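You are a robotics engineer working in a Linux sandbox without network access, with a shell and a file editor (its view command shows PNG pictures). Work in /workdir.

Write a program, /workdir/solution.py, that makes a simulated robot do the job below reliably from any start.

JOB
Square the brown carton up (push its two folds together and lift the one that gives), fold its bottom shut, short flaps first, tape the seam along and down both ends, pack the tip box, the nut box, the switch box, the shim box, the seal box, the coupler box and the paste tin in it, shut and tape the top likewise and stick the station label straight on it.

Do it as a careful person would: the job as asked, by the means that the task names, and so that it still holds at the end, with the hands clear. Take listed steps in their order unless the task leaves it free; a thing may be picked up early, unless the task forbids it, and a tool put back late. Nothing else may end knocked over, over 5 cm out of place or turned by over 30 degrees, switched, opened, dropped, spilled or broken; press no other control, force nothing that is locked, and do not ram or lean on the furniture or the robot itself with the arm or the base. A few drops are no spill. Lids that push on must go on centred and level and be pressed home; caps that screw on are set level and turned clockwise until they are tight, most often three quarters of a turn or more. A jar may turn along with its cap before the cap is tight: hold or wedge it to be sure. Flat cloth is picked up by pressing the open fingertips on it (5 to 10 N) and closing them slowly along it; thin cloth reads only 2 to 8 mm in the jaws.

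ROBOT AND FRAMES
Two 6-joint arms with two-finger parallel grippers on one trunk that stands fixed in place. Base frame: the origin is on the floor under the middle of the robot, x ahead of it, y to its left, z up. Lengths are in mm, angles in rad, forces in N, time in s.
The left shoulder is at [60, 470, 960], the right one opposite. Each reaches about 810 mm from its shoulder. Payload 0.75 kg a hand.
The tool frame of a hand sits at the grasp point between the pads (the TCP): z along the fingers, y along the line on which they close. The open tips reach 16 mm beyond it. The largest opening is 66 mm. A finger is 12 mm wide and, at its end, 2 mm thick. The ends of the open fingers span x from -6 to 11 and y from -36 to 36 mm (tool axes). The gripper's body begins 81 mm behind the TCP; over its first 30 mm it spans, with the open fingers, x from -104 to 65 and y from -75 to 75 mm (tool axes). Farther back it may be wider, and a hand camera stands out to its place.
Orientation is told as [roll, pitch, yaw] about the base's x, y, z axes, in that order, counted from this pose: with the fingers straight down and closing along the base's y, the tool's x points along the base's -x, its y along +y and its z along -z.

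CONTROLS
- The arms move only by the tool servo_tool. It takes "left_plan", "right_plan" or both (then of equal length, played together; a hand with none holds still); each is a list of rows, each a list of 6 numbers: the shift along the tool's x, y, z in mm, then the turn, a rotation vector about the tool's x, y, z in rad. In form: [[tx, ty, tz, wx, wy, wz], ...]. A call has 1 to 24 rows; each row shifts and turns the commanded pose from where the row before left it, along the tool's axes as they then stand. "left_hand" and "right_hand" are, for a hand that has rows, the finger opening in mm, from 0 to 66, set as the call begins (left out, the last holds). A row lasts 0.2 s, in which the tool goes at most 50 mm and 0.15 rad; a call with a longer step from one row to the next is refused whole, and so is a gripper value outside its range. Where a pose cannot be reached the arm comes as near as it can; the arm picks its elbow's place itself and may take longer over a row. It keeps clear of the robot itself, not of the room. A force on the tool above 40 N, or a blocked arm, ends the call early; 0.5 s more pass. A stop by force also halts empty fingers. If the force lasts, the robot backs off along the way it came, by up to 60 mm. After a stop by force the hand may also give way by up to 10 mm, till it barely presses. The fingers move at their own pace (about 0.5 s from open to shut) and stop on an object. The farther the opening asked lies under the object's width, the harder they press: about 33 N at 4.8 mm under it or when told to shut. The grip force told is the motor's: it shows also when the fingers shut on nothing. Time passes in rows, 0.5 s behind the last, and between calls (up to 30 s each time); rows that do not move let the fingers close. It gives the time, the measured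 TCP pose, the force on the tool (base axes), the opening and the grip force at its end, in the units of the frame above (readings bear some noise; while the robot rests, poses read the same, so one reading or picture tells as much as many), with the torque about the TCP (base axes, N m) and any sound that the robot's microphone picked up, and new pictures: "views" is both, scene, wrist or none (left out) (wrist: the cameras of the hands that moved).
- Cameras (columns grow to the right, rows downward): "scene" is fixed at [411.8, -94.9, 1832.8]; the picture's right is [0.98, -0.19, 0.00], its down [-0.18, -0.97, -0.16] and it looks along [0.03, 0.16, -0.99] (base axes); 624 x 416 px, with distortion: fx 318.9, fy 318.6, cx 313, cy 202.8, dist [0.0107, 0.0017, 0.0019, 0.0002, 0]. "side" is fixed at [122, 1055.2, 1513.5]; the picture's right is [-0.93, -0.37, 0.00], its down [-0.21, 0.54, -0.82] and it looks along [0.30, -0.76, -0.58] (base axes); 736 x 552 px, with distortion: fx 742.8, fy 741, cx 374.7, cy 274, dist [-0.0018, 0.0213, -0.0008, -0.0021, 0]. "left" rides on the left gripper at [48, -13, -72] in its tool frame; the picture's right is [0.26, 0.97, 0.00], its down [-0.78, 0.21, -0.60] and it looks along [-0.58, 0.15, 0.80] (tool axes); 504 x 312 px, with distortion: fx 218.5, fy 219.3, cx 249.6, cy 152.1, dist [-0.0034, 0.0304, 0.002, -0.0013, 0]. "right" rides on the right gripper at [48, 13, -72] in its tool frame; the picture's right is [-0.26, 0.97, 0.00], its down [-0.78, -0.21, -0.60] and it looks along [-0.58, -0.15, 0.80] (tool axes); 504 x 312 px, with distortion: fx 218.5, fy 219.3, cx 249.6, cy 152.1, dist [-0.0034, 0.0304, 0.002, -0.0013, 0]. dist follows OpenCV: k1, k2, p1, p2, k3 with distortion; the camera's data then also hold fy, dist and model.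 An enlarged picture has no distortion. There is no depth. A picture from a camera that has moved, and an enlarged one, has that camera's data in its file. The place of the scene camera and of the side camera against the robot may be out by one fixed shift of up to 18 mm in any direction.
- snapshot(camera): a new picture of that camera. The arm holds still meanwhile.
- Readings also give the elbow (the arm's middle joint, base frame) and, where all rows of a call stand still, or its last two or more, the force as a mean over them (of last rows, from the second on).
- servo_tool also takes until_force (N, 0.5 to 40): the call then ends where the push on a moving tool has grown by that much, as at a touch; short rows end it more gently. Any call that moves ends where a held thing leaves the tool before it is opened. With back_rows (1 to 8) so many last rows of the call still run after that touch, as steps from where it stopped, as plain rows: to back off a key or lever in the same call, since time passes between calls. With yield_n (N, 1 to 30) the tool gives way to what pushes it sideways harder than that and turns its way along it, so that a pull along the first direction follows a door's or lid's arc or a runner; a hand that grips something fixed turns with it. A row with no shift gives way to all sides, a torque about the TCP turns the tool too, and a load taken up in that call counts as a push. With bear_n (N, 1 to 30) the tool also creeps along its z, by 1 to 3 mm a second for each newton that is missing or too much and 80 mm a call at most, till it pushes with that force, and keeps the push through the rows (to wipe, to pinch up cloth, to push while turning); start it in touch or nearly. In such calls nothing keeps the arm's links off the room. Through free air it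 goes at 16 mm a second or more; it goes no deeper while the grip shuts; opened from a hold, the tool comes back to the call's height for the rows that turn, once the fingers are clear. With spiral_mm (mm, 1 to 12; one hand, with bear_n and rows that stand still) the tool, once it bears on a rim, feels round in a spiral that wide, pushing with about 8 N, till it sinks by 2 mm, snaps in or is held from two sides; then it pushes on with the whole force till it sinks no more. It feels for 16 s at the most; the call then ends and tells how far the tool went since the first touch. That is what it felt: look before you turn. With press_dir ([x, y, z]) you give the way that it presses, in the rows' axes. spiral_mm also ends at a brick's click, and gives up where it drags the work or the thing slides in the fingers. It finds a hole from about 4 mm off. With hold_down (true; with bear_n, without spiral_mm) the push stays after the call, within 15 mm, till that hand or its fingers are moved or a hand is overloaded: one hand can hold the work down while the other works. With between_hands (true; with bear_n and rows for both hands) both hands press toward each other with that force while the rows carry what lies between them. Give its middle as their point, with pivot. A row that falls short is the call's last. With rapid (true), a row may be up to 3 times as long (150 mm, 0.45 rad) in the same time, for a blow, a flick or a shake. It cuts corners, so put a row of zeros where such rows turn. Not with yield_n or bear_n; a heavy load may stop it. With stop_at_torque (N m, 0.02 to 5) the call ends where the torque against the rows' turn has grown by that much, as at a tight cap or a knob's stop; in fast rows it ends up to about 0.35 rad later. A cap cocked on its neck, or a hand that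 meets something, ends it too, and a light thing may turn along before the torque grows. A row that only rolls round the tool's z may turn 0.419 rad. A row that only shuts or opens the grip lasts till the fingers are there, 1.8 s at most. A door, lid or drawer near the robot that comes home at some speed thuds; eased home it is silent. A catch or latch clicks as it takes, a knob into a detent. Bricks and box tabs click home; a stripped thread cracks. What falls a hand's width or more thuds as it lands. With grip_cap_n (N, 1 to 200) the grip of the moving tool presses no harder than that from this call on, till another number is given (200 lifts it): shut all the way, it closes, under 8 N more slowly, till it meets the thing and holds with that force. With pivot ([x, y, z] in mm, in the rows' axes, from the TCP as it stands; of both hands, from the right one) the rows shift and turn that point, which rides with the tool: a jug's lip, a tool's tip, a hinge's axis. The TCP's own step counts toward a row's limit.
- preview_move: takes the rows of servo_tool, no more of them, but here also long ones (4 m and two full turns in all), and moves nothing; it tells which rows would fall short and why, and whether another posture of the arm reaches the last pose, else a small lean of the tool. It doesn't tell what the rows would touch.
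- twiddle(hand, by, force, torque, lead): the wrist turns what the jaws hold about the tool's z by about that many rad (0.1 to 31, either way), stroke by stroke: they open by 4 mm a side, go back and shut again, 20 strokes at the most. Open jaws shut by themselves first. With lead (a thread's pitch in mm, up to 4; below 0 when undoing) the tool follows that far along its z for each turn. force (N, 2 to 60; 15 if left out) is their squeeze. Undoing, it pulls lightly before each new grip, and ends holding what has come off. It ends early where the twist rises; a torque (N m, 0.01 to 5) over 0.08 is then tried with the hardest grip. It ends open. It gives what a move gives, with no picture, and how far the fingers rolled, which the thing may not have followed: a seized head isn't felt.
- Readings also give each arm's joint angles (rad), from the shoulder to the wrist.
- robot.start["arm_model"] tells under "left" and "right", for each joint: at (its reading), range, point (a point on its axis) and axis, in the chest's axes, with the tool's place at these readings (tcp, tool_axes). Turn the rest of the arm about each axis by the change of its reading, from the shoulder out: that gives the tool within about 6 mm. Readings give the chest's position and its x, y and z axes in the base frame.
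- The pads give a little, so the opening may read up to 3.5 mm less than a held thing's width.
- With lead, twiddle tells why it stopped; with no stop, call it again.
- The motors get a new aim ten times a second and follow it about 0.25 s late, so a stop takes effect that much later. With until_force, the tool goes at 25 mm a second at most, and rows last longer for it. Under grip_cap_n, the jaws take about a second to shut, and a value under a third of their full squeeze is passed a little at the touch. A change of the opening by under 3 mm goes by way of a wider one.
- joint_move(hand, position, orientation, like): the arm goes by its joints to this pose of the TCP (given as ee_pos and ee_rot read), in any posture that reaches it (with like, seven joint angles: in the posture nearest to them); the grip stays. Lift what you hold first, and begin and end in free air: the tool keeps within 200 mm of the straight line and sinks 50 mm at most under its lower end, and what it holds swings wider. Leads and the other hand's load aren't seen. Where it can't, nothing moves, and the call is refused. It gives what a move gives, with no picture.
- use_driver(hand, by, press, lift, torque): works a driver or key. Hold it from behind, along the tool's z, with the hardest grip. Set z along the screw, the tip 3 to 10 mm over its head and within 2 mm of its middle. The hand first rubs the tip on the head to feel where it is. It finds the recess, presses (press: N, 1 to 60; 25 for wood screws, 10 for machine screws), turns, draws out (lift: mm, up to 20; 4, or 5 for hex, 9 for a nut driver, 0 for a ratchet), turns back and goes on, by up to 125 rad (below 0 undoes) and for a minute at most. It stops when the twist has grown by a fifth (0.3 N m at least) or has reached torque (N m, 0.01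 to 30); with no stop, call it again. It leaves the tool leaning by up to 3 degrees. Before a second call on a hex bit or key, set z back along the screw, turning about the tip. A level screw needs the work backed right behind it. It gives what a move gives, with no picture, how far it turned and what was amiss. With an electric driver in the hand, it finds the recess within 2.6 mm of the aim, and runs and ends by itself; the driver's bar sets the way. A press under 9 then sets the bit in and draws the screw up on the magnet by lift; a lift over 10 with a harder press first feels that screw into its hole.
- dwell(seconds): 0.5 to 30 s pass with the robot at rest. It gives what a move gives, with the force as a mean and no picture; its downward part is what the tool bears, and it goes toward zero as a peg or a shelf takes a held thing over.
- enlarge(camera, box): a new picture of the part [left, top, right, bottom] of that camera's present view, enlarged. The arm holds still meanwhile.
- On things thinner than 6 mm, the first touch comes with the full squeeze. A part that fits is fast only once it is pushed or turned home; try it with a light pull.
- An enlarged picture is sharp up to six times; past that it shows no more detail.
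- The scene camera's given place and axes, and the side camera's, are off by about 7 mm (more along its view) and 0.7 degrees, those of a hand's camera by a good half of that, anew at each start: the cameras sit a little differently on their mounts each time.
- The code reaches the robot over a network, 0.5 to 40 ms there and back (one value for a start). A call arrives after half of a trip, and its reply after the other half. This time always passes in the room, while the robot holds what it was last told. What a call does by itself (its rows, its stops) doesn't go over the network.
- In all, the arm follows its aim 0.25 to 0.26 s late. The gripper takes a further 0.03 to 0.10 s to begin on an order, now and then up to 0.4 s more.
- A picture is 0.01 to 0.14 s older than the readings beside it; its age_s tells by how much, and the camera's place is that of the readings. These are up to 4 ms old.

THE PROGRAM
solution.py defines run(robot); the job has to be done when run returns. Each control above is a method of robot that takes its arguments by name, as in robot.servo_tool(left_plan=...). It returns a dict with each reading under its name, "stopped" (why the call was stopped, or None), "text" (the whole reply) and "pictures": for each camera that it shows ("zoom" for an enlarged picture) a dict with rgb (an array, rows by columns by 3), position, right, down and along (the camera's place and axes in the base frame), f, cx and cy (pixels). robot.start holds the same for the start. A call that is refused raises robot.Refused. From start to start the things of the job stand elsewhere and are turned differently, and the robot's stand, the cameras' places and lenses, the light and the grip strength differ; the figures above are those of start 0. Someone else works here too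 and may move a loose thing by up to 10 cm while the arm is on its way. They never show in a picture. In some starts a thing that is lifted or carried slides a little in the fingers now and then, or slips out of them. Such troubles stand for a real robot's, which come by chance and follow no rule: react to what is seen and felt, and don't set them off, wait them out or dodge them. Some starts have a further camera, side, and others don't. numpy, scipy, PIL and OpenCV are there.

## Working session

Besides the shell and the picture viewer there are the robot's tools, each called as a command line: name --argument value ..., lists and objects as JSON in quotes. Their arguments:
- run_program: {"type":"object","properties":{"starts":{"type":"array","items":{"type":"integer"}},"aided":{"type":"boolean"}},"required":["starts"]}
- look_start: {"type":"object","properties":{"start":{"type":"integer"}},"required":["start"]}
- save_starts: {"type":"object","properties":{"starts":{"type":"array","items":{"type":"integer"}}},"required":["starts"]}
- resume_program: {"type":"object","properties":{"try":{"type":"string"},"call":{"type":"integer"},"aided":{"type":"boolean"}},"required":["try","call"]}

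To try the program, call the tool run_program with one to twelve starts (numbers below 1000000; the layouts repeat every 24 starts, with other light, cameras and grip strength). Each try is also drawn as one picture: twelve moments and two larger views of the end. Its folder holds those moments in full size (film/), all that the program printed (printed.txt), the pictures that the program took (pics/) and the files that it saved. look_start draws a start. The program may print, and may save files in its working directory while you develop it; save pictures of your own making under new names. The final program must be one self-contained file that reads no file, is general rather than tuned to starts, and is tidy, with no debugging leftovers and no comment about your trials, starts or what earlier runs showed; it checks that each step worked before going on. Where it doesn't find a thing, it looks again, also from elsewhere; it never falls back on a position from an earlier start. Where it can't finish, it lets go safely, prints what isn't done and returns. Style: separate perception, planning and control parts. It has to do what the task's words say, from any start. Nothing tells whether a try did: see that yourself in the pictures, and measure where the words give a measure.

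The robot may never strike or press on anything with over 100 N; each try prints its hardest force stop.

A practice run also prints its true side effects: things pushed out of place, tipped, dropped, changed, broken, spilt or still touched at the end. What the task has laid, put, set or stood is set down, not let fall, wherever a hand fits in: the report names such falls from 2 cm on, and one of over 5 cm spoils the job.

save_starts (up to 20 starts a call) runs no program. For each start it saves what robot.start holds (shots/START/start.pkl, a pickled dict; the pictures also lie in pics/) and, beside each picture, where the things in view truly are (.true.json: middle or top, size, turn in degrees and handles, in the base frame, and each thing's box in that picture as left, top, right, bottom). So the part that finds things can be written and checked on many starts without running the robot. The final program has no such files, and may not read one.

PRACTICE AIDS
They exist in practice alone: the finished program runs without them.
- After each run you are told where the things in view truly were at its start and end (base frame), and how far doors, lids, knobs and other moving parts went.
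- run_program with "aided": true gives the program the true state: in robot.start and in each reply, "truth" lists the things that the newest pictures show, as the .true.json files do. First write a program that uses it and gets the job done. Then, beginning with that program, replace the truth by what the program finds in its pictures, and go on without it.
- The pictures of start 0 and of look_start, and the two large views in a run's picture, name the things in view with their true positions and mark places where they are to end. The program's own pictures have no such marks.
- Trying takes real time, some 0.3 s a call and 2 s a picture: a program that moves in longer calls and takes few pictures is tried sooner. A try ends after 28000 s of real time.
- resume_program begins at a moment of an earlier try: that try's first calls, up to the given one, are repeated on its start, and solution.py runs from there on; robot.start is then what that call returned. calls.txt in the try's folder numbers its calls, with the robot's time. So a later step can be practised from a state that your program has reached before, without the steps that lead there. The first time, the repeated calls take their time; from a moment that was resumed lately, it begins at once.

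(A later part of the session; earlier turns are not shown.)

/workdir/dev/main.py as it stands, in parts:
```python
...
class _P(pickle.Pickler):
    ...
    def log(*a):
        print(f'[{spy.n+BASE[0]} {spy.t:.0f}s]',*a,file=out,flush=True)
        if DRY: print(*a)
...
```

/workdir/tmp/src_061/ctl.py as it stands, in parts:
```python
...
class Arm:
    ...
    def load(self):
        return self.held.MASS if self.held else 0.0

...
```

```bash
cd /workdir && grep -l "left the tool" runs/*/dev.txt runs/*/printed.txt 2>/dev/null | tr '\n' ' '; python3 - <<'E'
import pickle,glob
for f in sorted(glob.glob('runs/0[3-6]*/log.pkl')):
    L=pickle.load(open(f,'rb'))
    for i,r in enumerate(L):
        if 'left the tool' in r.get('text',''):
            print('\n',f[5:-8],i,r['t'],r['stopped'][:32],end=' ')
            for j in range(max(0,i-2),min(i+3,len(L))):
                for t in L[j].get('truth',[]):
                    if 'gun' in t['name'] and 'right' in r['stopped']: print(j,[round(x) for x in t['centre']],t['yaw'],t['tilt'],L[j].get('right_grip_width'),L[j].get('heard') or '',end=' | ')
E
for s in 0 1 5 6 10 13; do echo; echo -n "$s: "; grep -h "hold [TF]" runs/061_start$s/dev.txt | tr -s ' ' | sed 's/.*hold//' | tr '\n' ';'; done; ./tl 061_start10 | cut -c1-700
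```

```text
runs/049_start13/dev.txt runs/050_start0/dev.txt runs/061_start13/dev.txt runs/049_start13/printed.txt runs/050_start0/printed.txt runs/061_start13/printed.txt 
 049_start13 51 376.5 stopped in row 3 (right hand): t 49 [441, -286, 834] 5.0 6 21.7  | 50 [415, -317, 771] 17.0 2 0.0  | 51 [416, -317, 769] 17.0 0 0.0  | 52 [416, -317, 769] 17.0 0 None  | 53 [416, -317, 769] 17.0 0 None  | 
 050_start0 193 294.7 stopped in row 7 (right hand): t 191 [599, -284, 769] 7.0 0 50.1  | 192 [600, -283, 769] 7.0 0 21.7  | 193 [591, -294, 769] 9.0 0 0.0  | 194 [591, -294, 769] 9.0 0 None  | 195 [591, -294, 769] 9.0 0 None  | 
 061_start13 424 654.7 stopped in row 6 (left hand): th 
 061_start13 441 674.7 stopped (left hand): the held th 
0:  True 0.37 24 [-173.9 34.5 0.8 36.9] true [-175.9 36. -5.1] 37.2 roller err [-1.1 6.9 -7.1]; True 0.39 26 [-177.4 34.5 0.1 37.3] true [-176.5 35.9 -5.5] 38.2 roller err [ 1.8 6.4 -8. ];
1:  True 0.38 24 [-177.6 34.5 -0.4 38.1] true [-180.1 34.1 -3.2] 37.8 roller err [-1.6 4.2 -2.2];
5:  True 0.40 26 [-176.8 34.5 -3.4 31.3] true [-176. 30.4 -2.5] 31.7 roller err [ 0.9 -3.8 -0.6]; True 0.41 18 [-176.5 34.5 -3.2 32. ] true [-178. 29.8 -2.7] 32.0 roller err [-1.2 -3.6 0.2];
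6:  True 0.45 29 [-179.7 34.5 -4.3 31.2] true [-179.5 38.4 -1.8] 31.1 roller err [0.2 3.9 2.1];
10:  True 0.51 35 [-186.2 34.5 0.4 41.8] true [-182.6 34.7 5.6] 42.3 roller err [4.2 4.2 3.3]; True 0.52 24 [-184.3 34.5 0.5 43.4] true [-185.7 33.6 4.6] 43.5 roller err [-1. 1.2 3.8]; True 0.45 21 [-181.7 34.5 -1. 35.5] true [-179.8 36.4 3. ] 35.1 roller err [2.5 5.1 4.5];
13:  True 0.52 36 [-184.7 34.5 -2.7 32.3] true [-182.5 31.5 -0.6] 31.7 roller err [2.7 0.1 3.7];207 -158 6 -47 t6 s1.6 F0.3 g(5 3 1)  | 209 -132 4 -46 t5 s0.2 F0.3 g(0 -1 -2)  | 210 -131 4 -43 t5 s-0.7 F3.9 g(4 -4 -3) RIP | 211 -131 3 -44 t6 s-2.0 F4.9 g(1 -1 -4)  | 212 -131 3 -44 t6 s-2.4 F6.0 g(3 -2 -5)  | 213 -131 4 -28 t7 s-1.9 F7.4 g(2 -3 -5) RIP | 214 -132 5 -18 t9 s-2.5 F5.6 g(-1 -1 -6) RIP | 215 -132 5 -15 t10 s-3.0 F5.1 g(0 -1 -3)  | 216 -130 6 -19 t9 s-1.1 F5.8 g(1 -3 -6)  | 217 -123 -3 7 t12 s-2.6 F5.8 g(-2 7 8) RIP | 218 -128 3 4 t11 s2.0 F0.3 g(-2 3 11) SNAP, RIP | 219 -129 7 3 t11 s1.4 F0.3 g(-2 1 9)  | 221 -129 7 2 t11 s1.4 F0.3 g(-2 2 9)  | 222 -154 6 -48 t6 s0.4 F0.4 g(-2 0 -5) SNAP | 223 -154 6 -48 t6 s0.4 F0.4 g(-3 0 -5)  | 225 -132 2 -48 t5 s-0.7 F0.0 g(0 0 -1)  | 2
```

```bash
cd /workdir && ./dl 061_start6 476 562 215 | grep -v "mv [lr] [^C]*g[0-9]* C" | cut -c1-215 | head -40;  ./dl 061_start6 476 545 215 | grep "mv l.* r " | sed 's/F \[[^]]*\]//g'
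```

```text
[482 738s] see carton True 0.99 132 [376.2 61.3 90.6 88 0 1.7 1.8 1.7 0.7] ERR [4.8 0.8 0.6 0.2 0.1 _ 1.8 1.4 0.7]
[489 755s] see carton True 0.81 166 [375.8 59.4 90.5 88.1 0 1.5 67.4 0.5 74.8] ERR [4.4 -1 0.7 0.1 0 0.8 -9.8 0.2 0.8]
[489] PRINT While folding the short top flaps: the short flaps do not stay down
[494 762s] see carton True 0.99 120 [376.2 59.2 90.6 88.3 0 1.6 67.4 0.2 74.8] ERR [4.8 -1.3 0.6 0.1 0 0.9 -9.8 0.1 0.8]
[494 762s] plan right 0.65 ('push_short', {'spin': 0, 'out': 28, 'near': 0}, ([0.6, 0.3, 2 , 1.4, 0.8, -2.1])) 0.1s slack 0.66 q2@9/10 step 0.17 room (6, 8, 'sph13@[387 -60 854]')
[494 762s] plan left 0.59 ('push_short', {'spin': 180, 'out': 28, 'near': 0}, ([0.2, 0.2, 2.2, 1.4, 1 , -2.3])) 0.2s slack 0.72 q6@1/10 step 0.17 room (6, 8, 'sph34@[441 182 934]')
[499 768s] see carton True 0.99 136 [376.2 59.6 90.5 88.2 0 1.7 67.4 0.3 74.8] ERR [4.8 0.9 0.6 0 0.1 _ -9.8 _ 0.8]
[506 784s] see carton True 0.80 173 [376 59.4 90.5 88.3 0 1.5 75.8 0.7 76.6] ERR [4.7 -1.1 0.7 0.1 0 0.8 -2.7 0.4 0.8]
[507 787s] STEP 19 turning the carton to the tape gun
[507 787s] carry [390 -60 150] {'force': 10}
[507 787s] plan left 0.06 ('touch_wall', {'spin': 180, 'out': 35, 'first': 0, 'last': 0}, ([0.4, 0.3, 2.1, -2.2, 0.7, 1.1])) 2.1s slack 0.69 q2@17/20 step 0.59 room (6, 9, 'sph48@[187 42 853]')
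[510 797s] swing left [0.28, 0.35, 2.02, 0.33, 0.43, 0.48] [0.13, 0.61, 1.94, -1.27, 0.09, 0.31] (1,) True
[511 799s] swing left [0.14, 0.6, 1.95, -1.27, 0.11, 0.3] [0.01, 0.87, 1.86, -2.22, 0.24, 1.09] (1,) True
[512 801s] plan right 0.71 ('touch_wall', {'spin': 180, 'out': 35, 'first': 0, 'last': 20}, ([0.7, 0.5, 1.9, 0.9, 0.6, 1.6])) 0.5s slack 0.21 q2@19/20 step 0.11 room (11, 8, 'sph13@[503 -150 832]')
[516 808s] see carton True 0.99 136 [376.4 59.6 90.5 88.1 0 1.7 75.8 0.2 76.6] ERR [4.9 0.9 0.7 0.1 0.1 _ -2.7 _ 0.8]
[521 817s] !! ["left hand out of reach, approached as far as the arm can: row 2 (row 2: the arm can't take that pose from this posture; short by 7.0 mm and 0.052 rad)"]
[521] PRINT While turning the carton to the tape gun: a move ended early (out of reach)
[529 827s] see carton True 1.00 137 [372.9 20.4 117.3 88.1 0 1.6 75.8 0.8 76.6] ERR [4.5 0.7 0.2 0.1 0 _ _ _ 0.6]
[529 827s] carry [390 -60 150] {'force': 10}
[529 827s] plan left 0.55 ('touch_wall', {'spin': 180, 'out': 35, 'first': 20, 'last': 0}, ([1.1, 0.2, 2.4, -1.9, 0.4, 1.7])) 2.3s slack 0.69 q3@0/14 step 0.28 room (6, 9, 'sph48@[187 42 853]')
[533 840s] plan right 0.73 ('touch_wall', {'spin': 180, 'out': 35, 'first': 0, 'last': 20}, ([0.5, 0.7, 1.4, 0.7, 1.1, 1.3])) 0.3s slack 0.21 q2@13/14 step 0.10 room (11, 8, 'sph13@[503 -150 832]')
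[536 842s] see carton True 1.00 136 [372.9 20.6 117.3 88.2 0 1.6 75.8 0.6 76.6] ERR [4.4 0.4 0.3 0 0.1 _ -2.6 _ 0.6]
[544 855s] see carton True 0.98 131 [399.5 -43.3 142.8 89.3 0 0.9 73.8 0.1 76.6] ERR [3.4 -1.2 0.2 1.1 0.1 _ -4.5 _ 0.6]
[544] PRINT While turning the carton to the tape gun: the carton stands too far off
[550 862s] see carton True 0.99 141 [399.6 -43.4 142.9 89.2 0 0.9 73.4 0.1 76.6] ERR [3.4 -1.2 0.3 1 0.1 _ -4.9 _ 0.6]
[550 862s] carry [390 -60 150] {'force': 10}
[550 862s] plan left 0.60 ('touch_wall', {'spin': 180, 'out': 35, 'first': 0, 'last': 0}, ([1.2, 0.4, 2 , -1 , 0.4, 1.4])) 2.0s slack 0.69 q2@11/14 step 0.05 room (6, 9, 'sph48@[187 42 853]')
[552 869s] plan right 0.69 ('touch_wall', {'spin': 180, 'out': 35, 'first': 20, 'last': 20}, ([0.4, 0.9, 1 , 0.7, 1.3, 0.9])) 0.2s slack 0.21 q2@13/14 step 0.08 room (12, 1, 'sph13@[500 -147 829]')
[556 872s] see carton True 0.99 133 [399.7 -43.4 142.8 89.2 0 1 72.7 0.2 76.6] ERR [3.6 -1.3 0.2 1 0.1 _ -5.6 _ 0.6]
[483 742s] mv l [379 135 877] give [2 -1 4]  g0 r [377 -15 877] give [2 -1 4]  g0 C [371 60 91 88 0 1 54 0 56]
[484 744s] mv l [373 151 829] give [-3 -7 3]  g0 r [371 -28 829] give [-6 8 3]  g0 C [371 60 91 88 0 _ 128 _ 123]
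[486 755s] mv l [377 154 895] give [1 0 0]  g0 r [377 -33 894] give [1 -1 -1]  g0 C [371 60 91 88 0 1 77 0 74]
[500 771s] mv l [377 134 872] give [0 -1 -1]  g0 r [376 -15 873] give [0 0 0]  g0 C [371 60 91 88 0 1 77 0 74]
[501 774s] mv l [373 150 827] give [-3 -6 1]  g0 r [371 -30 828] give [-5 7 2]  g0 C [371 60 91 88 0 _ 130 _ 127]
[503 784s] mv l [378 151 896] give [2 -1 0]  g0 r [376 -32 895] give [0 2 -1]  g0 C [371 60 91 88 0 1 78 0 77]
[517 811s] mv l [375 202 802] give [0 -1 0]  g0 r [377 -83 802] give [-1 0 -1]  g0 C [371 61 91 88 0 _ 78 _ 77]
[518 812s] mv l [375 190 801] give [-1 1 -1]  g0 r [379 -72 800] give [1 -2 -2]  g0 C [371 61 91 88 0 _ 78 _ 77]
[519 814s] mv l [372 185 801] give [-3 -3 -1]  g0 r [378 -71 799] give [1 -2 -3]  g0 C [371 61 91 88 0 _ 78 _ 77]
[520 816s] mv l [316 112 803] give [-2 1 -3]  g0 r [448 -109 804] give [0 2 -2]  g0 C [380 6 115 88 0 _ 78 _ 77]
[521 817s] mv l [315 106 803] give [0 0 0]  g0 r [453 -111 804] give [0 0 0]  g0 C [381 2 116 88 0 _ 78 _ 77]
[537 845s] mv l [307 150 802] give [-1 2 0]  g0 r [440 -107 802] give [2 0 0]  g0 C [368 21 118 88 0 _ 78 _ 77]
[538 846s] mv l [313 135 802] give [0 0 0]  g0 r [433 -96 802] give [1 -2 0]  g0 C [368 21 118 88 0 _ 78 _ 77]
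[539 848s] mv l [313 135 801] give [0 0 -1]  g0 r [431 -93 800] give [-1 1 -2]  g0 C [367 24 117 88 0 _ 78 _ 77]
[540 850s] mv l [291 75 803] give [-1 1 -2]  g0 r [469 -111 805] give [-2 2 -1]  g0 C [381 -10 128 88 0 _ 78 _ 77]
[541 852s] mv l [280 7 800] give [2 3 -2]  g0 r [502 -125 801] give [0 0 -2]  g0 C [396 -42 142 88 0 _ 78 _ 77]
[542 853s] mv l [277 4 800] give [-1 -1 -2]  g0 r [502 -126 800] give [0 -1 -3]  g0 C [396 -42 143 88 0 _ 78 _ 77]
[543 855s] mv l [257 16 822] give [0 -1 0]  g0 r [525 -136 823] give [2 1 0]  g0 C [396 -42 143 88 0 _ 78 _ 77]
```

```bash
cd /workdir && ./dl 061_start1 165 222 215 | sed 's/F \[[^]]*\]//g; s/slack.*room/room/' | cut -c1-170; echo; ./dl 061_start5 100 108 215 | sed 's/F \[[^]]*\]//g; s/slack.*room/room/'| cut -c1-170;  ./dl 061_start0 84 90 215 | sed 's/F \[[^]]*\]//g; s/slack.*room/room/'| cut -c1-170
```

```text
[165 242s] mv r [524 -136 906] give [1 1 -1]  g66 C [386 -63 149 92 0 0 77 _ 72]
[171 248s] see carton True 0.92 306 [386.2 -61.2 150.3 93.7 0 0.4 76.1 -1 72.1] ERR [0.6 1.8 0.7 1.4 0 0.4 0.8 -1.1 0.4]
[172 251s] mv l [354 57 988] give [1 0 1]  g30 r [394 -50 955] give [2 0 1]  g66 C [386 -63 150 92 0 0 77 0 72]
[173 253s] mv r [392 -48 923] give [0 3 5]  g60 C [386 -61 149 92 0 0 89 0 84]
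[174 254s] mv l [355 57 988] give [1 0 1]  g3 C [386 -62 150 92 0 1 90 0 84]
[175 258s] mv l [334 21 975] give [0 -1 3]  g3 C [389 -66 152 90 0 39 92 0 87]
[176 260s] mv r [371 -89 1044] give [1 1 0]  g40 C [388 -67 152 90 0 39 86 0 86]
[177 263s] mv l [325 5 951] give [-2 -3 4]  g3 C [388 -68 151 90 0 68 89 0 88]
[177 263s] plan right 0.98 ('push_near', {'toward': -70}, ([0.4, 0.1, 2.3, 1.5, 0.8, -2])) 0.0s room (16, 2, 'sph13@[385 -113 952]')
[178 264s] mv r [370 -89 1046] give [0 1 2]  g0 C [388 -68 151 90 0 68 89 0 88]
[181 269s] mv r [345 -143 993] give [0 0 0]  g0 C [389 -67 151 90 0 69 89 2 88]
[182 271s] mv l [332 11 949] give [6 3 2]  g2 r [373 -101 981] give [4 -1 5]  g0 C [398 -57 154 90 0 70 88 35 89]
[183 273s] mv l [329 8 950] give [3 0 2]  g2 r [380 -81 935] give [0 0 1]  g0 C [396 -61 153 90 0 70 90 90 90]
[184 275s] mv l [336 24 974] give [1 1 1]  g3 C [395 -60 154 90 0 40 90 90 90]
[185 276s] mv l [336 25 974] give [2 2 1]  g30 C [395 -60 154 90 0 40 90 90 90]
[186 278s] mv l [296 46 972] give [0 0 -1]  g30 C [395 -60 154 90 0 40 90 90 90]
[186 278s] plan left 0.99 ('straddle', {'pitch': 38}, ([1.2, 0.3, 1.7, 2.1, 0.7, -1.8])) 0.0s room (15, 1, 'sph13@[289 -48 951]')
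[187 281s] mv l [352 -1 986] give [-1 -1 0]  g52 C [395 -60 154 90 0 40 90 90 90]
[188 281s] see carton True 0.79 89 [396 -60 153.3 89.4 0 40.1 90 90 90] ERR [0.9 0.5 0.2 0.2 0 0.3 0.3 0 0.3]
[189 284s] mv l [338 -30 939] give [1 0 5]  g52 C [393 -65 153 90 0 90 90 90 90]
[190 286s] mv l [338 -31 938] give [1 -1 5]  g52 C [393 -65 153 90 0 90 90 90 90]
[191 288s] mv l [338 -31 938] give [1 -1 6]  g52 C [393 -65 153 90 0 90 90 90 90]
[192 290s] mv r [391 -144 1026] give [1 0 1]  g0 C [393 -65 153 90 0 90 90 90 90]
[193 290s] see carton False 0.49 43 [396 -60 153.3 89.4 0 90 90 90 90] ERR [3 5.3 0.2 0.2 0 0.3 0 0.3 0]
[193] PRINT While folding the long bottom flaps: the flaps are not shut
[194 293s] mv l [338 -32 938] give [1 -1 6]  g52 C [393 -64 154 90 0 90 90 90 90]
[195 295s] mv l [296 -10 970] give [1 -1 1]  g52 C [393 -63 154 90 0 61 88 64 88]
[196 296s] mv l [252 12 1004] give [0 0 -1]  g52 C [393 -62 154 90 0 53 88 53 88]
[197 297s] mv r [391 -145 1027] give [1 0 2]  g0 C [393 -62 154 90 0 53 88 53 88]
[198 299s] mv r [391 -145 1027] give [1 0 2]  g14 C [393 -62 154 90 0 53 88 53 88]
[199 299s] see carton True 0.76 99 [394.5 -62.2 154 90.2 0 53 90 54.4 90] ERR [1.3 0.1 0.3 0.2 0 0.4 2.5 1.4 2.4]
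[199 299s] plan left 0.99 ('pinch_far', {'pitch': 15}, ([1.6, 0.4, 1.9, 1.4, -1.3, -1.7])) 0.0s room (55, 3, 'sph35@[214 20 891]')
[200 302s] mv l [252 13 1005] give [-1 1 -1]  g30 C [393 -62 154 90 0 53 88 53 88]
[204 303s] see carton True 0.76 190 [394.4 -61 154.2 90.3 0 52.1 90 52.7 90] ERR [1.3 1 0.5 0.3 0.1 0.5 2.5 0.3 2.4]
[205 307s] mv l [329 14 963] give [0 0 -1]  g30 C [393 -62 154 90 0 53 88 53 88]
[206 308s] mv l [330 13 963] give [1 -1 0]  g3 C [393 -63 154 90 0 54 88 53 88]
[207 310s] mv l [329 18 972] give [-3 -2 0]  g3 C [390 -65 153 90 0 44 88 52 88]
[208 313s] mv l [324 5 949] give [-1 -1 2]  g3 C [391 -64 154 90 0 70 89 52 89]
[208 313s] plan right 0.99 ('push_near', {'toward': -70}, ([0.4, 0 , 2.2, 1.4, 0.9, -2])) 0.0s room (16, 2, 'sph13@[401 -115 952]')
[209 314s] mv r [391 -144 1028] give [2 0 3]  g0 C [391 -64 154 90 0 70 89 52 89]
[211 317s] mv r [364 -147 992] give [1 0 -1]  g0 C [391 -64 154 90 0 70 89 52 89]
[212 318s] mv l [325 5 949] give [-1 -1 1]  g3 r [384 -102 978] give [0 2 1]  g0 C [391 -64 154 90 0 71 89 52 89]
[213 320s] mv l [325 5 948] give [0 -1 1]  g3 r [393 -83 936] give [-1 1 2]  g0 C [392 -64 154 90 0 71 90 90 90]
[214 322s] mv l [332 21 973] give [0 -1 0]  g3 C [392 -63 154 90 0 41 90 90 90]
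[215 324s] mv l [332 21 973] give [-1 -1 0]  g30 C [392 -63 154 90 0 42 90 90 90]
[216 325s] mv l [293 42 971] give [0 0 -2]  g30 C [392 -63 154 90 0 42 90 90 90]
[216 325s] plan left 0.99 ('straddle', {'pitch': 38}, ([1.3, 0.3, 1.7, 2.1, 0.7, -1.7])) 0.0s room (15, 1, 'sph13@[292 -52 951]')
[217 328s] mv l [352 -1 987] give [0 -1 1]  g52 C [392 -63 154 90 0 42 90 90 90]
[218 328s] see carton True 0.97 109 [392.4 -62.6 153.8 90 0 42 90 90 90] ERR [0.6 0.4 0.1 0.3 0 0 0 0.3 0]
[219 332s] mv l [336 -33 938] give [2 1 5]  g52 C [391 -64 154 90 0 90 90 90 90]
[220 334s] mv l [336 -34 938] give [2 0 5]  g52 C [391 -64 154 90 0 90 90 90 90]
[221 335s] mv l [335 -35 938] give [1 -1 6]  g52 C [391 -64 154 90 0 90 90 90 90]
[222 337s] mv r [387 -146 1025] give [2 0 0]  g0 C [391 -64 154 90 0 90 90 90 90]

[100 116s] see carton True 0.94 100 [380 39.1 110.6 2 90 0 0 0 0] ERR [-7 0.3 0.1 0 0 0 _ 0 _]
[101 119s] mv l [343 558 1066] give [-1 1 -3]  g0 C [387 39 111 2 90 0 _ 0 _]
[103 122s] mv r [380 40 847] give [1 3 3]  g62 C [387 39 110 2 90 0 0 0 _]
[105 124s] see carton True 0.99 139 [380.2 38.9 110.6 2 90 0 0 0 0] ERR [-7.1 0.5 0 0 0.1 0 0 0 _]
[106 127s] mv l [338 254 759] give [0 0 -1]  g0 r [479 -123 810] give [0 -1 -1]  g62 C [387 39 111 2 90 0 0 0 _]
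[107 130s] mv l [339 254 741] give [1 0 0]  g0 r [475 -117 748] give [-4 5 4]  g62 C [387 39 111 2 90 _ 0 0 _]
[108 131s] mv r [477 -120 756] give [-2 2 0]  g62 C [387 39 111 2 90 _ 0 0 _]
[85 90s] see carton True 0.99 140 [423.6 45.4 95 2 90 0 0 0 0] ERR [0.1 1.9 0.3 0 0.1 _ 0 _ _]
[86 94s] mv l [422 262 760] give [0 0 0]  g0 r [422 -141 811] give [0 -1 0]  g62 C [424 44 95 2 90 _ 0 _ _]
[87 96s] mv l [421 261 742] give [-1 -1 1]  g0 r [423 -141 748] give [1 0 4]  g62 C [424 44 95 2 90 _ 0 _ _]
[88 97s] mv r [422 -141 756] give [1 -1 -1]  g62 C [424 44 95 2 90 _ 0 _ _]
[89 98s] mv r [423 -130 757] give [2 -1 -1]  g62 C [424 45 95 2 90 _ 0 0 _]
[90 100s] mv l [424 260 741] give [2 -2 0]  g0 r [420 -128 757] give [0 1 -1]  g64 C [424 45 94 2 90 _ 0 _ _]
```

```bash
cd /workdir && wc -l src/*.py && cat src/geo.py src/things.py
```

```text
  274 src/ctl.py
  106 src/geo.py
  612 src/job.py
  333 src/plan.py
  253 src/see.py
  350 src/things.py
 1928 total
"""Erects a flat carton, tapes its bottom, packs it, tapes its top and labels it.

Parts, in this order: geometry, control, models, perception, planning, the job's steps.
Lengths are in mm and angles in degrees, except joint angles (rad).
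A pose is a pair (place, axes) in the base frame.
"""
import contextlib
import copy
import functools
import itertools
import warnings
from collections import namedtuple

import cv2
import numpy as np
from scipy.ndimage import map_coordinates
from scipy.spatial.distance import cdist
from scipy.spatial.transform import Rotation

# ---------------------------------------------------------------------------
# Geometry
# ---------------------------------------------------------------------------

EX, EY, EZ = np.eye(3)
HANDS = ('left', 'right')
TOOL_DOWN = np.diag([-1.0, 1.0, -1.0])
TIP = 16.0
TABLE = 740.0


def vec(*values):
    return np.array(values, float)


def unit(v):
    return np.asarray(v, float) / np.linalg.norm(v, axis=-1, keepdims=True)


def sind(angle):
    return np.sin(np.radians(angle))


def cosd(angle):
    return np.cos(np.radians(angle))


def heading(angle):
    return vec(cosd(angle), sind(angle), 0)


def azimuth(v):
    return float(np.degrees(np.arctan2(v[1], v[0])))


def wrap(angle, period=360.0):
    return (angle + period / 2) % period - period / 2


def rot_exp(w):
    return cv2.Rodrigues(np.array(w, float))[0]


def rot_log(axes):
    return Rotation.from_matrix(axes).as_rotvec()


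def turn(axis, angle):
    return rot_exp(unit(axis) * np.radians(angle))


def aim(toward, down, roll=0.0):
    """Tool axes with the fingers pointing to an azimuth and so far below level; roll 0 has the jaws level."""
    return turn(EZ, toward) @ turn(EY, 90 + down) @ turn(EZ, roll)


def leaning(spin, to_x, to_y):
    """Tool axes with the fingers down and the wrist leaning toward x and y; spin 0 has the jaws closing along y."""
    return rot_exp(np.radians([-to_y, to_x, 0])) @ turn(EZ, spin) @ TOOL_DOWN


def tip_at(place, axes, point=(0, 0, TIP)):
    """The tool pose that has the given point of the hand at that place."""
    return np.asarray(place, float) - axes @ np.asarray(point, float), axes


def shifted(pose, by):
    return pose[0] + np.asarray(by, float), pose[1]


def compose(a, b):
    return a[0] + a[1] @ b[0], a[1] @ b[1]


def inverse(pose):
    return -pose[1].T @ pose[0], pose[1].T


def blend(a, b, share):
    return a[0] + (b[0] - a[0]) * share, a[1] @ rot_exp(rot_log(a[1].T @ b[1]) * share)


def gap(a, b):
    """Distance (mm) and turn (rad) between two poses."""
    return np.linalg.norm(b[0] - a[0]), np.arccos(np.clip((np.trace(a[1].T @ b[1]) - 1) / 2, -1, 1))


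# ---------------------------------------------------------------------------
# Models of the things and of the arms
# ---------------------------------------------------------------------------

FAR, HEAD, NEAR, TAIL = range(4)    # the carton's walls; the head is the end on the robot's left

# Points on a thing's edges: the part that each lies on, its place in that part's frame,
# the direction in which the colour ends there (base frame), and that colour's name.
Marks = namedtuple('Marks', 'parts points normals colour')


class Blocks:
    """A set of oriented boxes, each given as (centre, axes, half sizes)."""

    def __init__(self, blocks):
        self.centres, self.axes, self.halves = (np.array(part, float) for part in zip(*blocks))

    def local(self, points):
        return (points - self.centres[:, None]) @ self.axes

    def world(self, parts, points):
        return self.centres[parts] + np.einsum('nij,nj->ni', self.axes[parts], points)

    def distance(self, points):
        over = np.abs(self.local(points)) - self.halves[:, None]
        return (np.linalg.norm(np.maximum(over, 0), axis=2) + np.minimum(over.max(2), 0)).min(0)

    def entry(self, eye, points):
        """Where each ray first meets a box, counted from the eye (0) to its point (1)."""
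        start = self.local(eye[None])
        way = self.local(points) - start + 1e-9
        sides = (-self.halves[:, None] - start) / way, (self.halves[:, None] - start) / way
        near, far = np.minimum(*sides).max(2), np.maximum(*sides).min(2)
        return np.where((near < far) & (far > 0), near, np.inf).min(0)

    def outline(self, eye, colour, spacing=9.0):
        """The edges at which the boxes stand out against what lies behind them."""
        rows = [(part, along, *np.insert(np.delete(half, along) * signs, along, s))
                for part, half in enumerate(self.halves) for along in range(3)
                for signs in itertools.product((-1, 1), repeat=2)
                for s in np.arange(5 - half[along], half[along] - 3, spacing)]
        parts, along = np.array(rows)[:, :2].astype(int).T
        points = np.array(rows)[:, 2:]
        places = self.world(parts, points)
        normals = unit(np.cross(places - eye, self.axes[parts, :, along]))
        ahead, behind = (np.isfinite(self.entry(eye, places + normals * side)) for side in (0.2, -0.2))
        normals[ahead] *= -1
        keep = ahead != behind
        keep[keep] = np.isinf(self.entry(eye, places[keep] + normals[keep] * 4))
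        return Marks(parts[keep], points[keep], normals[keep], colour)


def rectangle(half_x, half_y, z, count=7, extent=0.8):
    """Points round a level rectangle and their outward directions."""
    rows = [(vec(*(side * (half_x, half_y) + side[::-1] * (half_x, half_y) * s), z), vec(*side, 0))
            for side in (vec(1, 0), vec(0, 1), vec(-1, 0), vec(0, -1)) for s in np.linspace(-extent, extent, count)]
    return tuple(map(np.array, zip(*rows)))


def circle(centre, radius, count=24):
    normals = np.array([heading(a) for a in np.arange(count) * 360 / count])
    return centre + normals * radius, normals


class Thing:
    """Something on the table. Its state starts with x, y and yaw; its first block carries its marks."""

    height = 0.0
    MASS = 0.0
    VIEW, GRID = 200, 3     # the radius of a picture of it, and the grid on which it is sought
    YAWS = np.arange(-45, 46, 3)
    REACHES = (5, 4, 3)     # how far (pixels) its edges are sought, round by round

    def __init__(self, name, x, y, yaw=0.0):
        self.name, self.state = name, vec(x, y, yaw)
        self.arm = None     # the arm that holds it, with the tool at the pose grip in the thing's frame

    @property
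    def home(self):
        return vec(*self.state[:2], TABLE + self.height), turn(EZ, self.state[2])

    @property
    def pose(self):
        return compose(self.arm.pose, inverse(self.grip)) if self.arm else self.home

    @property
    def spreads(self):
        """How far each part of its state may be off once it is roughly found."""
        return vec(6, 6, 4)

    @property
    def middle(self):
        return np.mean([block[0] for block in self.blocks()], 0)

    def shape(self):
        raise NotImplementedError

    def blocks(self, pose=None):
        place, axes = pose or self.pose
        return [(place + axes @ centre, axes @ frame, half) for centre, frame, half in self.shape()]

    def moved(self, x, y, yaw):
        """A copy at another place."""
        other = copy.deepcopy(self)
        other.state[:3] = x, y, yaw
        return other

    def mark(self, points, normals, colour):
        """Marks from points and directions in the thing's own frame."""
        centre, frame, _ = self.shape()[0]
        return Marks(np.zeros(len(points), int), (points - centre) @ frame, normals @ self.pose[1].T, colour)


class Good(Thing):
    """A box with a white label on its top, or the round tin."""

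    VIEW, GRID, YAWS = 160, 2, np.arange(-90, 90, 7.5)
    LID, MASS, DEPTH = 8.0, 0.1, 18.0     # DEPTH: how far the fingertips reach down its sides

    def __init__(self, name, size, colour, slot):
        super().__init__(name, 470, 340)
        self.size, self.colour, self.height = vec(*size), colour, size[2] / 2
        self.round = size[0] == size[1]
        self.slot = Slot(*slot)

    @property
    def grip(self):
        return tip_at(EZ * max(self.height - self.DEPTH, 7 - self.height), leaning(180, self.slot.lean, 0))

    def shape(self):
        return [(np.zeros(3), np.eye(3), self.size / 2)]

    def spheres(self):
        x, y, _ = self.size / 2 - self.height
        return np.array([(i * x, j * y, 0, self.height + 1) for i in (-1, 1) for j in (-1, 1)])

    def marks(self, eye):
        x, y, z = self.size / 2
        if self.round:
            points, normals = circle(EZ * z, x, 36)
            points[normals @ self.pose[1].T @ (eye - self.pose[0]) > 0, 2] -= self.LID
            return [self.mark(points, normals, 'dark')]
        if self.colour == 'white':
            return [self.mark(*rectangle(x, y, z, 9), 'white')]
        points, normals = rectangle(0.9 * x, 0.76 * y, z, 9)
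        return [self.mark(points, -normals, self.colour)]


# Where a good is packed: its place along the carton, the hand's lean toward the head, and its tilt toward the far side.
# The hand's body fills the carton's width, so only a tilt takes the fingers off the middle line.
Slot = namedtuple('Slot', 'along lean tilt')

GOODS = (('tip box', (62, 42, 32), 'orange', (76, -15, -26)),
         ('nut box', (62, 45, 36), 'blue', (76, -15, 9)),
         ('seal box', (55, 45, 30), 'white', (-73, 30, 26)),
         ('paste tin', (52, 52, 34), 'dark', (-73, 30, -12)),
         ('switch box', (75, 36, 28), 'yellow', (0, 12, 27)),
         ('coupler box', (70, 40, 30), 'red', (0, 12, -27)),
         ('shim box', (60, 45, 22), 'green', (0, 12, 0)))


class Gun(Thing):
    """The tape gun. Its frame sits in the roller: x toward the nose, z along the roller."""

    height = 29.0
    VIEW, GRID = 250, 4
    MASS, ROLLER, ROLL = 0.5, 12.0, vec(-106, 61, 0)
    PRESS = 6.0                     # the force on the roller at which the tape takes hold
    HOLD = (-178, 34.5, -3, 38)     # the fingertips' place on it and the hand's pitch

    def __init__(self):
        super().__init__('tape gun', 620, -340)
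        self.hold = vec(*self.HOLD)

    @property
    def grip(self):
        return tip_at(self.hold[:3], aim(0, self.hold[3], 180))

    def shape(self):
        handle = vec(-232, 34.5, 0), np.eye(3)
        return [(*handle, vec(64, 11, 11)), (*handle, vec(64, 6.99, 15)),
                (vec(-30, 12, 0), turn(EZ, -20), vec(44, 14, 26)),
                *((self.ROLL, turn(EZ, angle), vec(51, 21, 26)) for angle in (0, 45, 90, 135))]

    def spheres(self):
        return np.array([(0, 0, -14, 14), (0, 0, 14, 14), (-35, 22, 0, 27), (-285, 34.5, 0, 16),
                         *((*centre, 30) for centre in circle(self.ROLL, 28, 6)[0])])

    def marks(self, eye):
        place, axes = self.pose
        handle = Blocks(self.blocks()[:2]).outline(eye, 'red', 6)
        hub = self.mark(*circle(self.ROLL + EZ * 26, 37.5), 'red')
        return [handle, hub] if unit(eye - place) @ axes[:, 2] > 0.3 else [handle]


class Label(Thing):
    """The station label. Its x runs from the end that is pinched to the other."""

    HALF = vec(57, 38, 0.5)
    PINCH = vec(-43, 0, 0)

    def __init__(self, x, y, yaw, height):
        super().__init__('station label', x, y, yaw)
        self.height, self.grip = height, None

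    def shape(self):
        return [(np.zeros(3), np.eye(3), self.HALF)]

    def spheres(self):
        return np.array([(x, y, -(x + 20) / 7, 20) for x in (5, 42) for y in (-22, 22)])

    def marks(self, eye):
        return [self.mark(*rectangle(*self.HALF[:2], 0, 10), 'white')]


class Feeder(Label):
    """The label on its feeder, with one end standing out."""

    def __init__(self):
        super().__init__(480, -450, 0, 75.0)

    def shape(self):
        return super().shape() + [(vec(26, 0, -38), np.eye(3), vec(59, 45, 37))]


class Board(Thing):
    """The board with the instructions, by the middle of its foot."""

    VIEW, GRID = 330, 4

    def __init__(self):
        super().__init__('board', 750, 30)

    def shape(self):
        lean = turn(EY, 20)
        return [(lean @ vec(20, 0, 150), lean, vec(20, 215, 160))]

    def marks(self, eye):
        foot = np.outer(np.linspace(-200, 200, 24), EY)
        sides = [(vec(0.36 * z, 210 * side, z), EY * side) for side in (-1, 1) for z in range(5, 45, 8)]
        return [self.mark(foot, np.tile(-EX, (24, 1)), 'pale'), self.mark(*map(np.array, zip(*sides)), 'pale')]


class Carton(Thing):
    """The carton. Its frame sits in its middle: x along the long walls, z along the tube.

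    Its state is x, y, yaw, the angle between its walls, its roll about x,
    and how far the four upper flaps are folded in.
    """

    VIEW, GRID, REACHES = 270, 5, (20, 12, 6, 4, 3)
    LENGTH, WIDTH, THICK, FLAP = 240.0, 170.0, 3.5, 86.0
    HINGE = (50.5, 47.0, 50.5, 47.0)
    END, TOP, FLOOR = LENGTH / 2 + THICK, HINGE[FAR] + THICK / 2, HINGE[HEAD] - THICK / 2
    SKEW, ROLL, FLAPS = 3, 4, slice(5, 9)

    def __init__(self):
        super().__init__('carton', 420, 20, 90)
        self.state = np.append(self.state, [2, 90, 0, 0, 0, 0])
        self.lower = np.zeros(4)

    @property
    def flaps(self):
        return self.state[self.FLAPS]

    @property
    def home(self):
        axes = turn(EZ, self.state[2]) @ turn(EX, self.state[self.ROLL])
        return vec(*self.state[:2], self.rest_height(axes)), axes

    @property
    def spreads(self):
        flaps = np.select([self.flaps == 90, self.flaps > 10], [0, 10], 3)
        return vec(*super().spreads, *vec(4, 0, *flaps) * (self.state[self.SKEW] > 2))

    def rest_height(self, axes):
        """The height of its middle when it rests on the table with these axes."""
        return TABLE + max(np.abs(axes[2] @ frame) @ half - axes[2] @ centre for centre, frame, half in self.shape())

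    def wall(self, side):
        """A wall's middle and axes (along it, outward, along the tube) in the carton's frame."""
        across = heading(180 - self.state[self.SKEW])
        middle, along = ((-across * self.WIDTH / 2, -EX), (EX * self.LENGTH / 2, -across),
                         (across * self.WIDTH / 2, EX), (-EX * self.LENGTH / 2, across))[side]
        axes = np.array([[along[0], -along[1], 0], [along[1], along[0], 0], [0, 0, 1]])
        return middle + axes[:, 1] * self.THICK / 2, axes

    def hinge(self, side, angle, end=1):
        """The middle of a flap's hinge and the flap's axes (along the hinge, outward, toward its free edge)."""
        middle, axes = self.wall(side)
        c, s = cosd(angle), sind(angle)
        return middle + EZ * end * self.HINGE[side], axes @ np.array([[end, 0, 0], [0, c, -s], [0, end * s, end * c]])

    def shape(self):
        blocks = []
        for side in range(4):
            half = (self.LENGTH, self.WIDTH)[side % 2] / 2
            blocks.append((*self.wall(side), vec(half + 0.8, self.THICK / 2, self.HINGE[side])))
            for end, angle in ((1, self.flaps[side]), (-1, self.lower[side])):
                place, axes = self.hinge(side, angle, end)
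                blocks.append((place + axes[:, 2] * self.FLAP / 2, axes, vec(half - 3, self.THICK / 2, self.FLAP / 2)))
        return blocks

    def marks(self, eye):
        return [Blocks(self.blocks()).outline(eye, 'brown')]

    def flap(self, side, angle=None):
        """The frame of an upper flap in the base frame."""
        return compose(self.pose, self.hinge(side, self.flaps[side] if angle is None else angle))

    def folded(self, *flaps):
        """A copy with the upper flaps at these angles."""
        other = copy.deepcopy(self)
        other.flaps[:] = flaps
        return other

    def rest_at(self, x, y, yaw, roll):
        """Takes note of a new pose; once it is upside down, its ends change names."""
        self.state[[0, 1, 2, self.ROLL]] = x, y, yaw, roll % 180
        if abs(roll) == 180:
            mirror = [NEAR, HEAD, FAR, TAIL]
            self.state[self.SKEW] = 180 - self.state[self.SKEW]
            self.flaps[:], self.lower = self.lower[mirror], self.flaps[mirror]


@functools.cache
def hand_spheres(sign, opening):
    """Spheres that cover a hand: rows of x, y, z in the tool's frame and the radius, the fingertips first."""
    rows = []
    for depth in (2, 11, 22, 35, 50, 67, 85):
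        radius = min(1.0 + 0.18 * depth, 10.5)
        rows += [(x, side * (opening / 2 + 0.085 * depth + radius), TIP - depth, radius)
                 for side in (-1, 1) for x in (radius - 5.5 - 0.34 * depth, 5.5 + 0.22 * depth - radius)]
    rows += [(x, y, -91, 12) for x in (-29, 14) for y in np.linspace(-65, 65, 7)]
    rows += [(x, y, z, 17) for x, z in ((-77, -120), (-99, -109), (-95, -124)) for y in (-12, 12)]
    rows += [(51, 13 * sign, -82, 15), (-10, 0, -118, 31), (-45, 0, -130, 22), (0, 0, -160, 34), (0, 0, -200, 38)]
    return np.array(rows)


FINGERTIPS = 12     # so many of a hand's spheres may touch what it works on


def arm_spheres(arm, joints, opening=None):
    """Centres and radii of the spheres that cover an arm, its hand and what it holds."""
    elbow, wrist, place, axes = arm.chain(joints + arm.zero)[:4]
    hand = np.insert(hand_spheres(arm.sign, round(arm.opening if opening is None else opening)), -2, arm.cargo, 0)
    links = np.vstack([np.linspace(wrist, elbow, 8)[1:], np.linspace(elbow, arm.shoulder, 6)[1:-1]])
    return np.vstack([place + hand[:, :3] @ axes.T, links]) + arm.base, np.append(hand[:, 3], [36] * 6 + [48] * 5)
```

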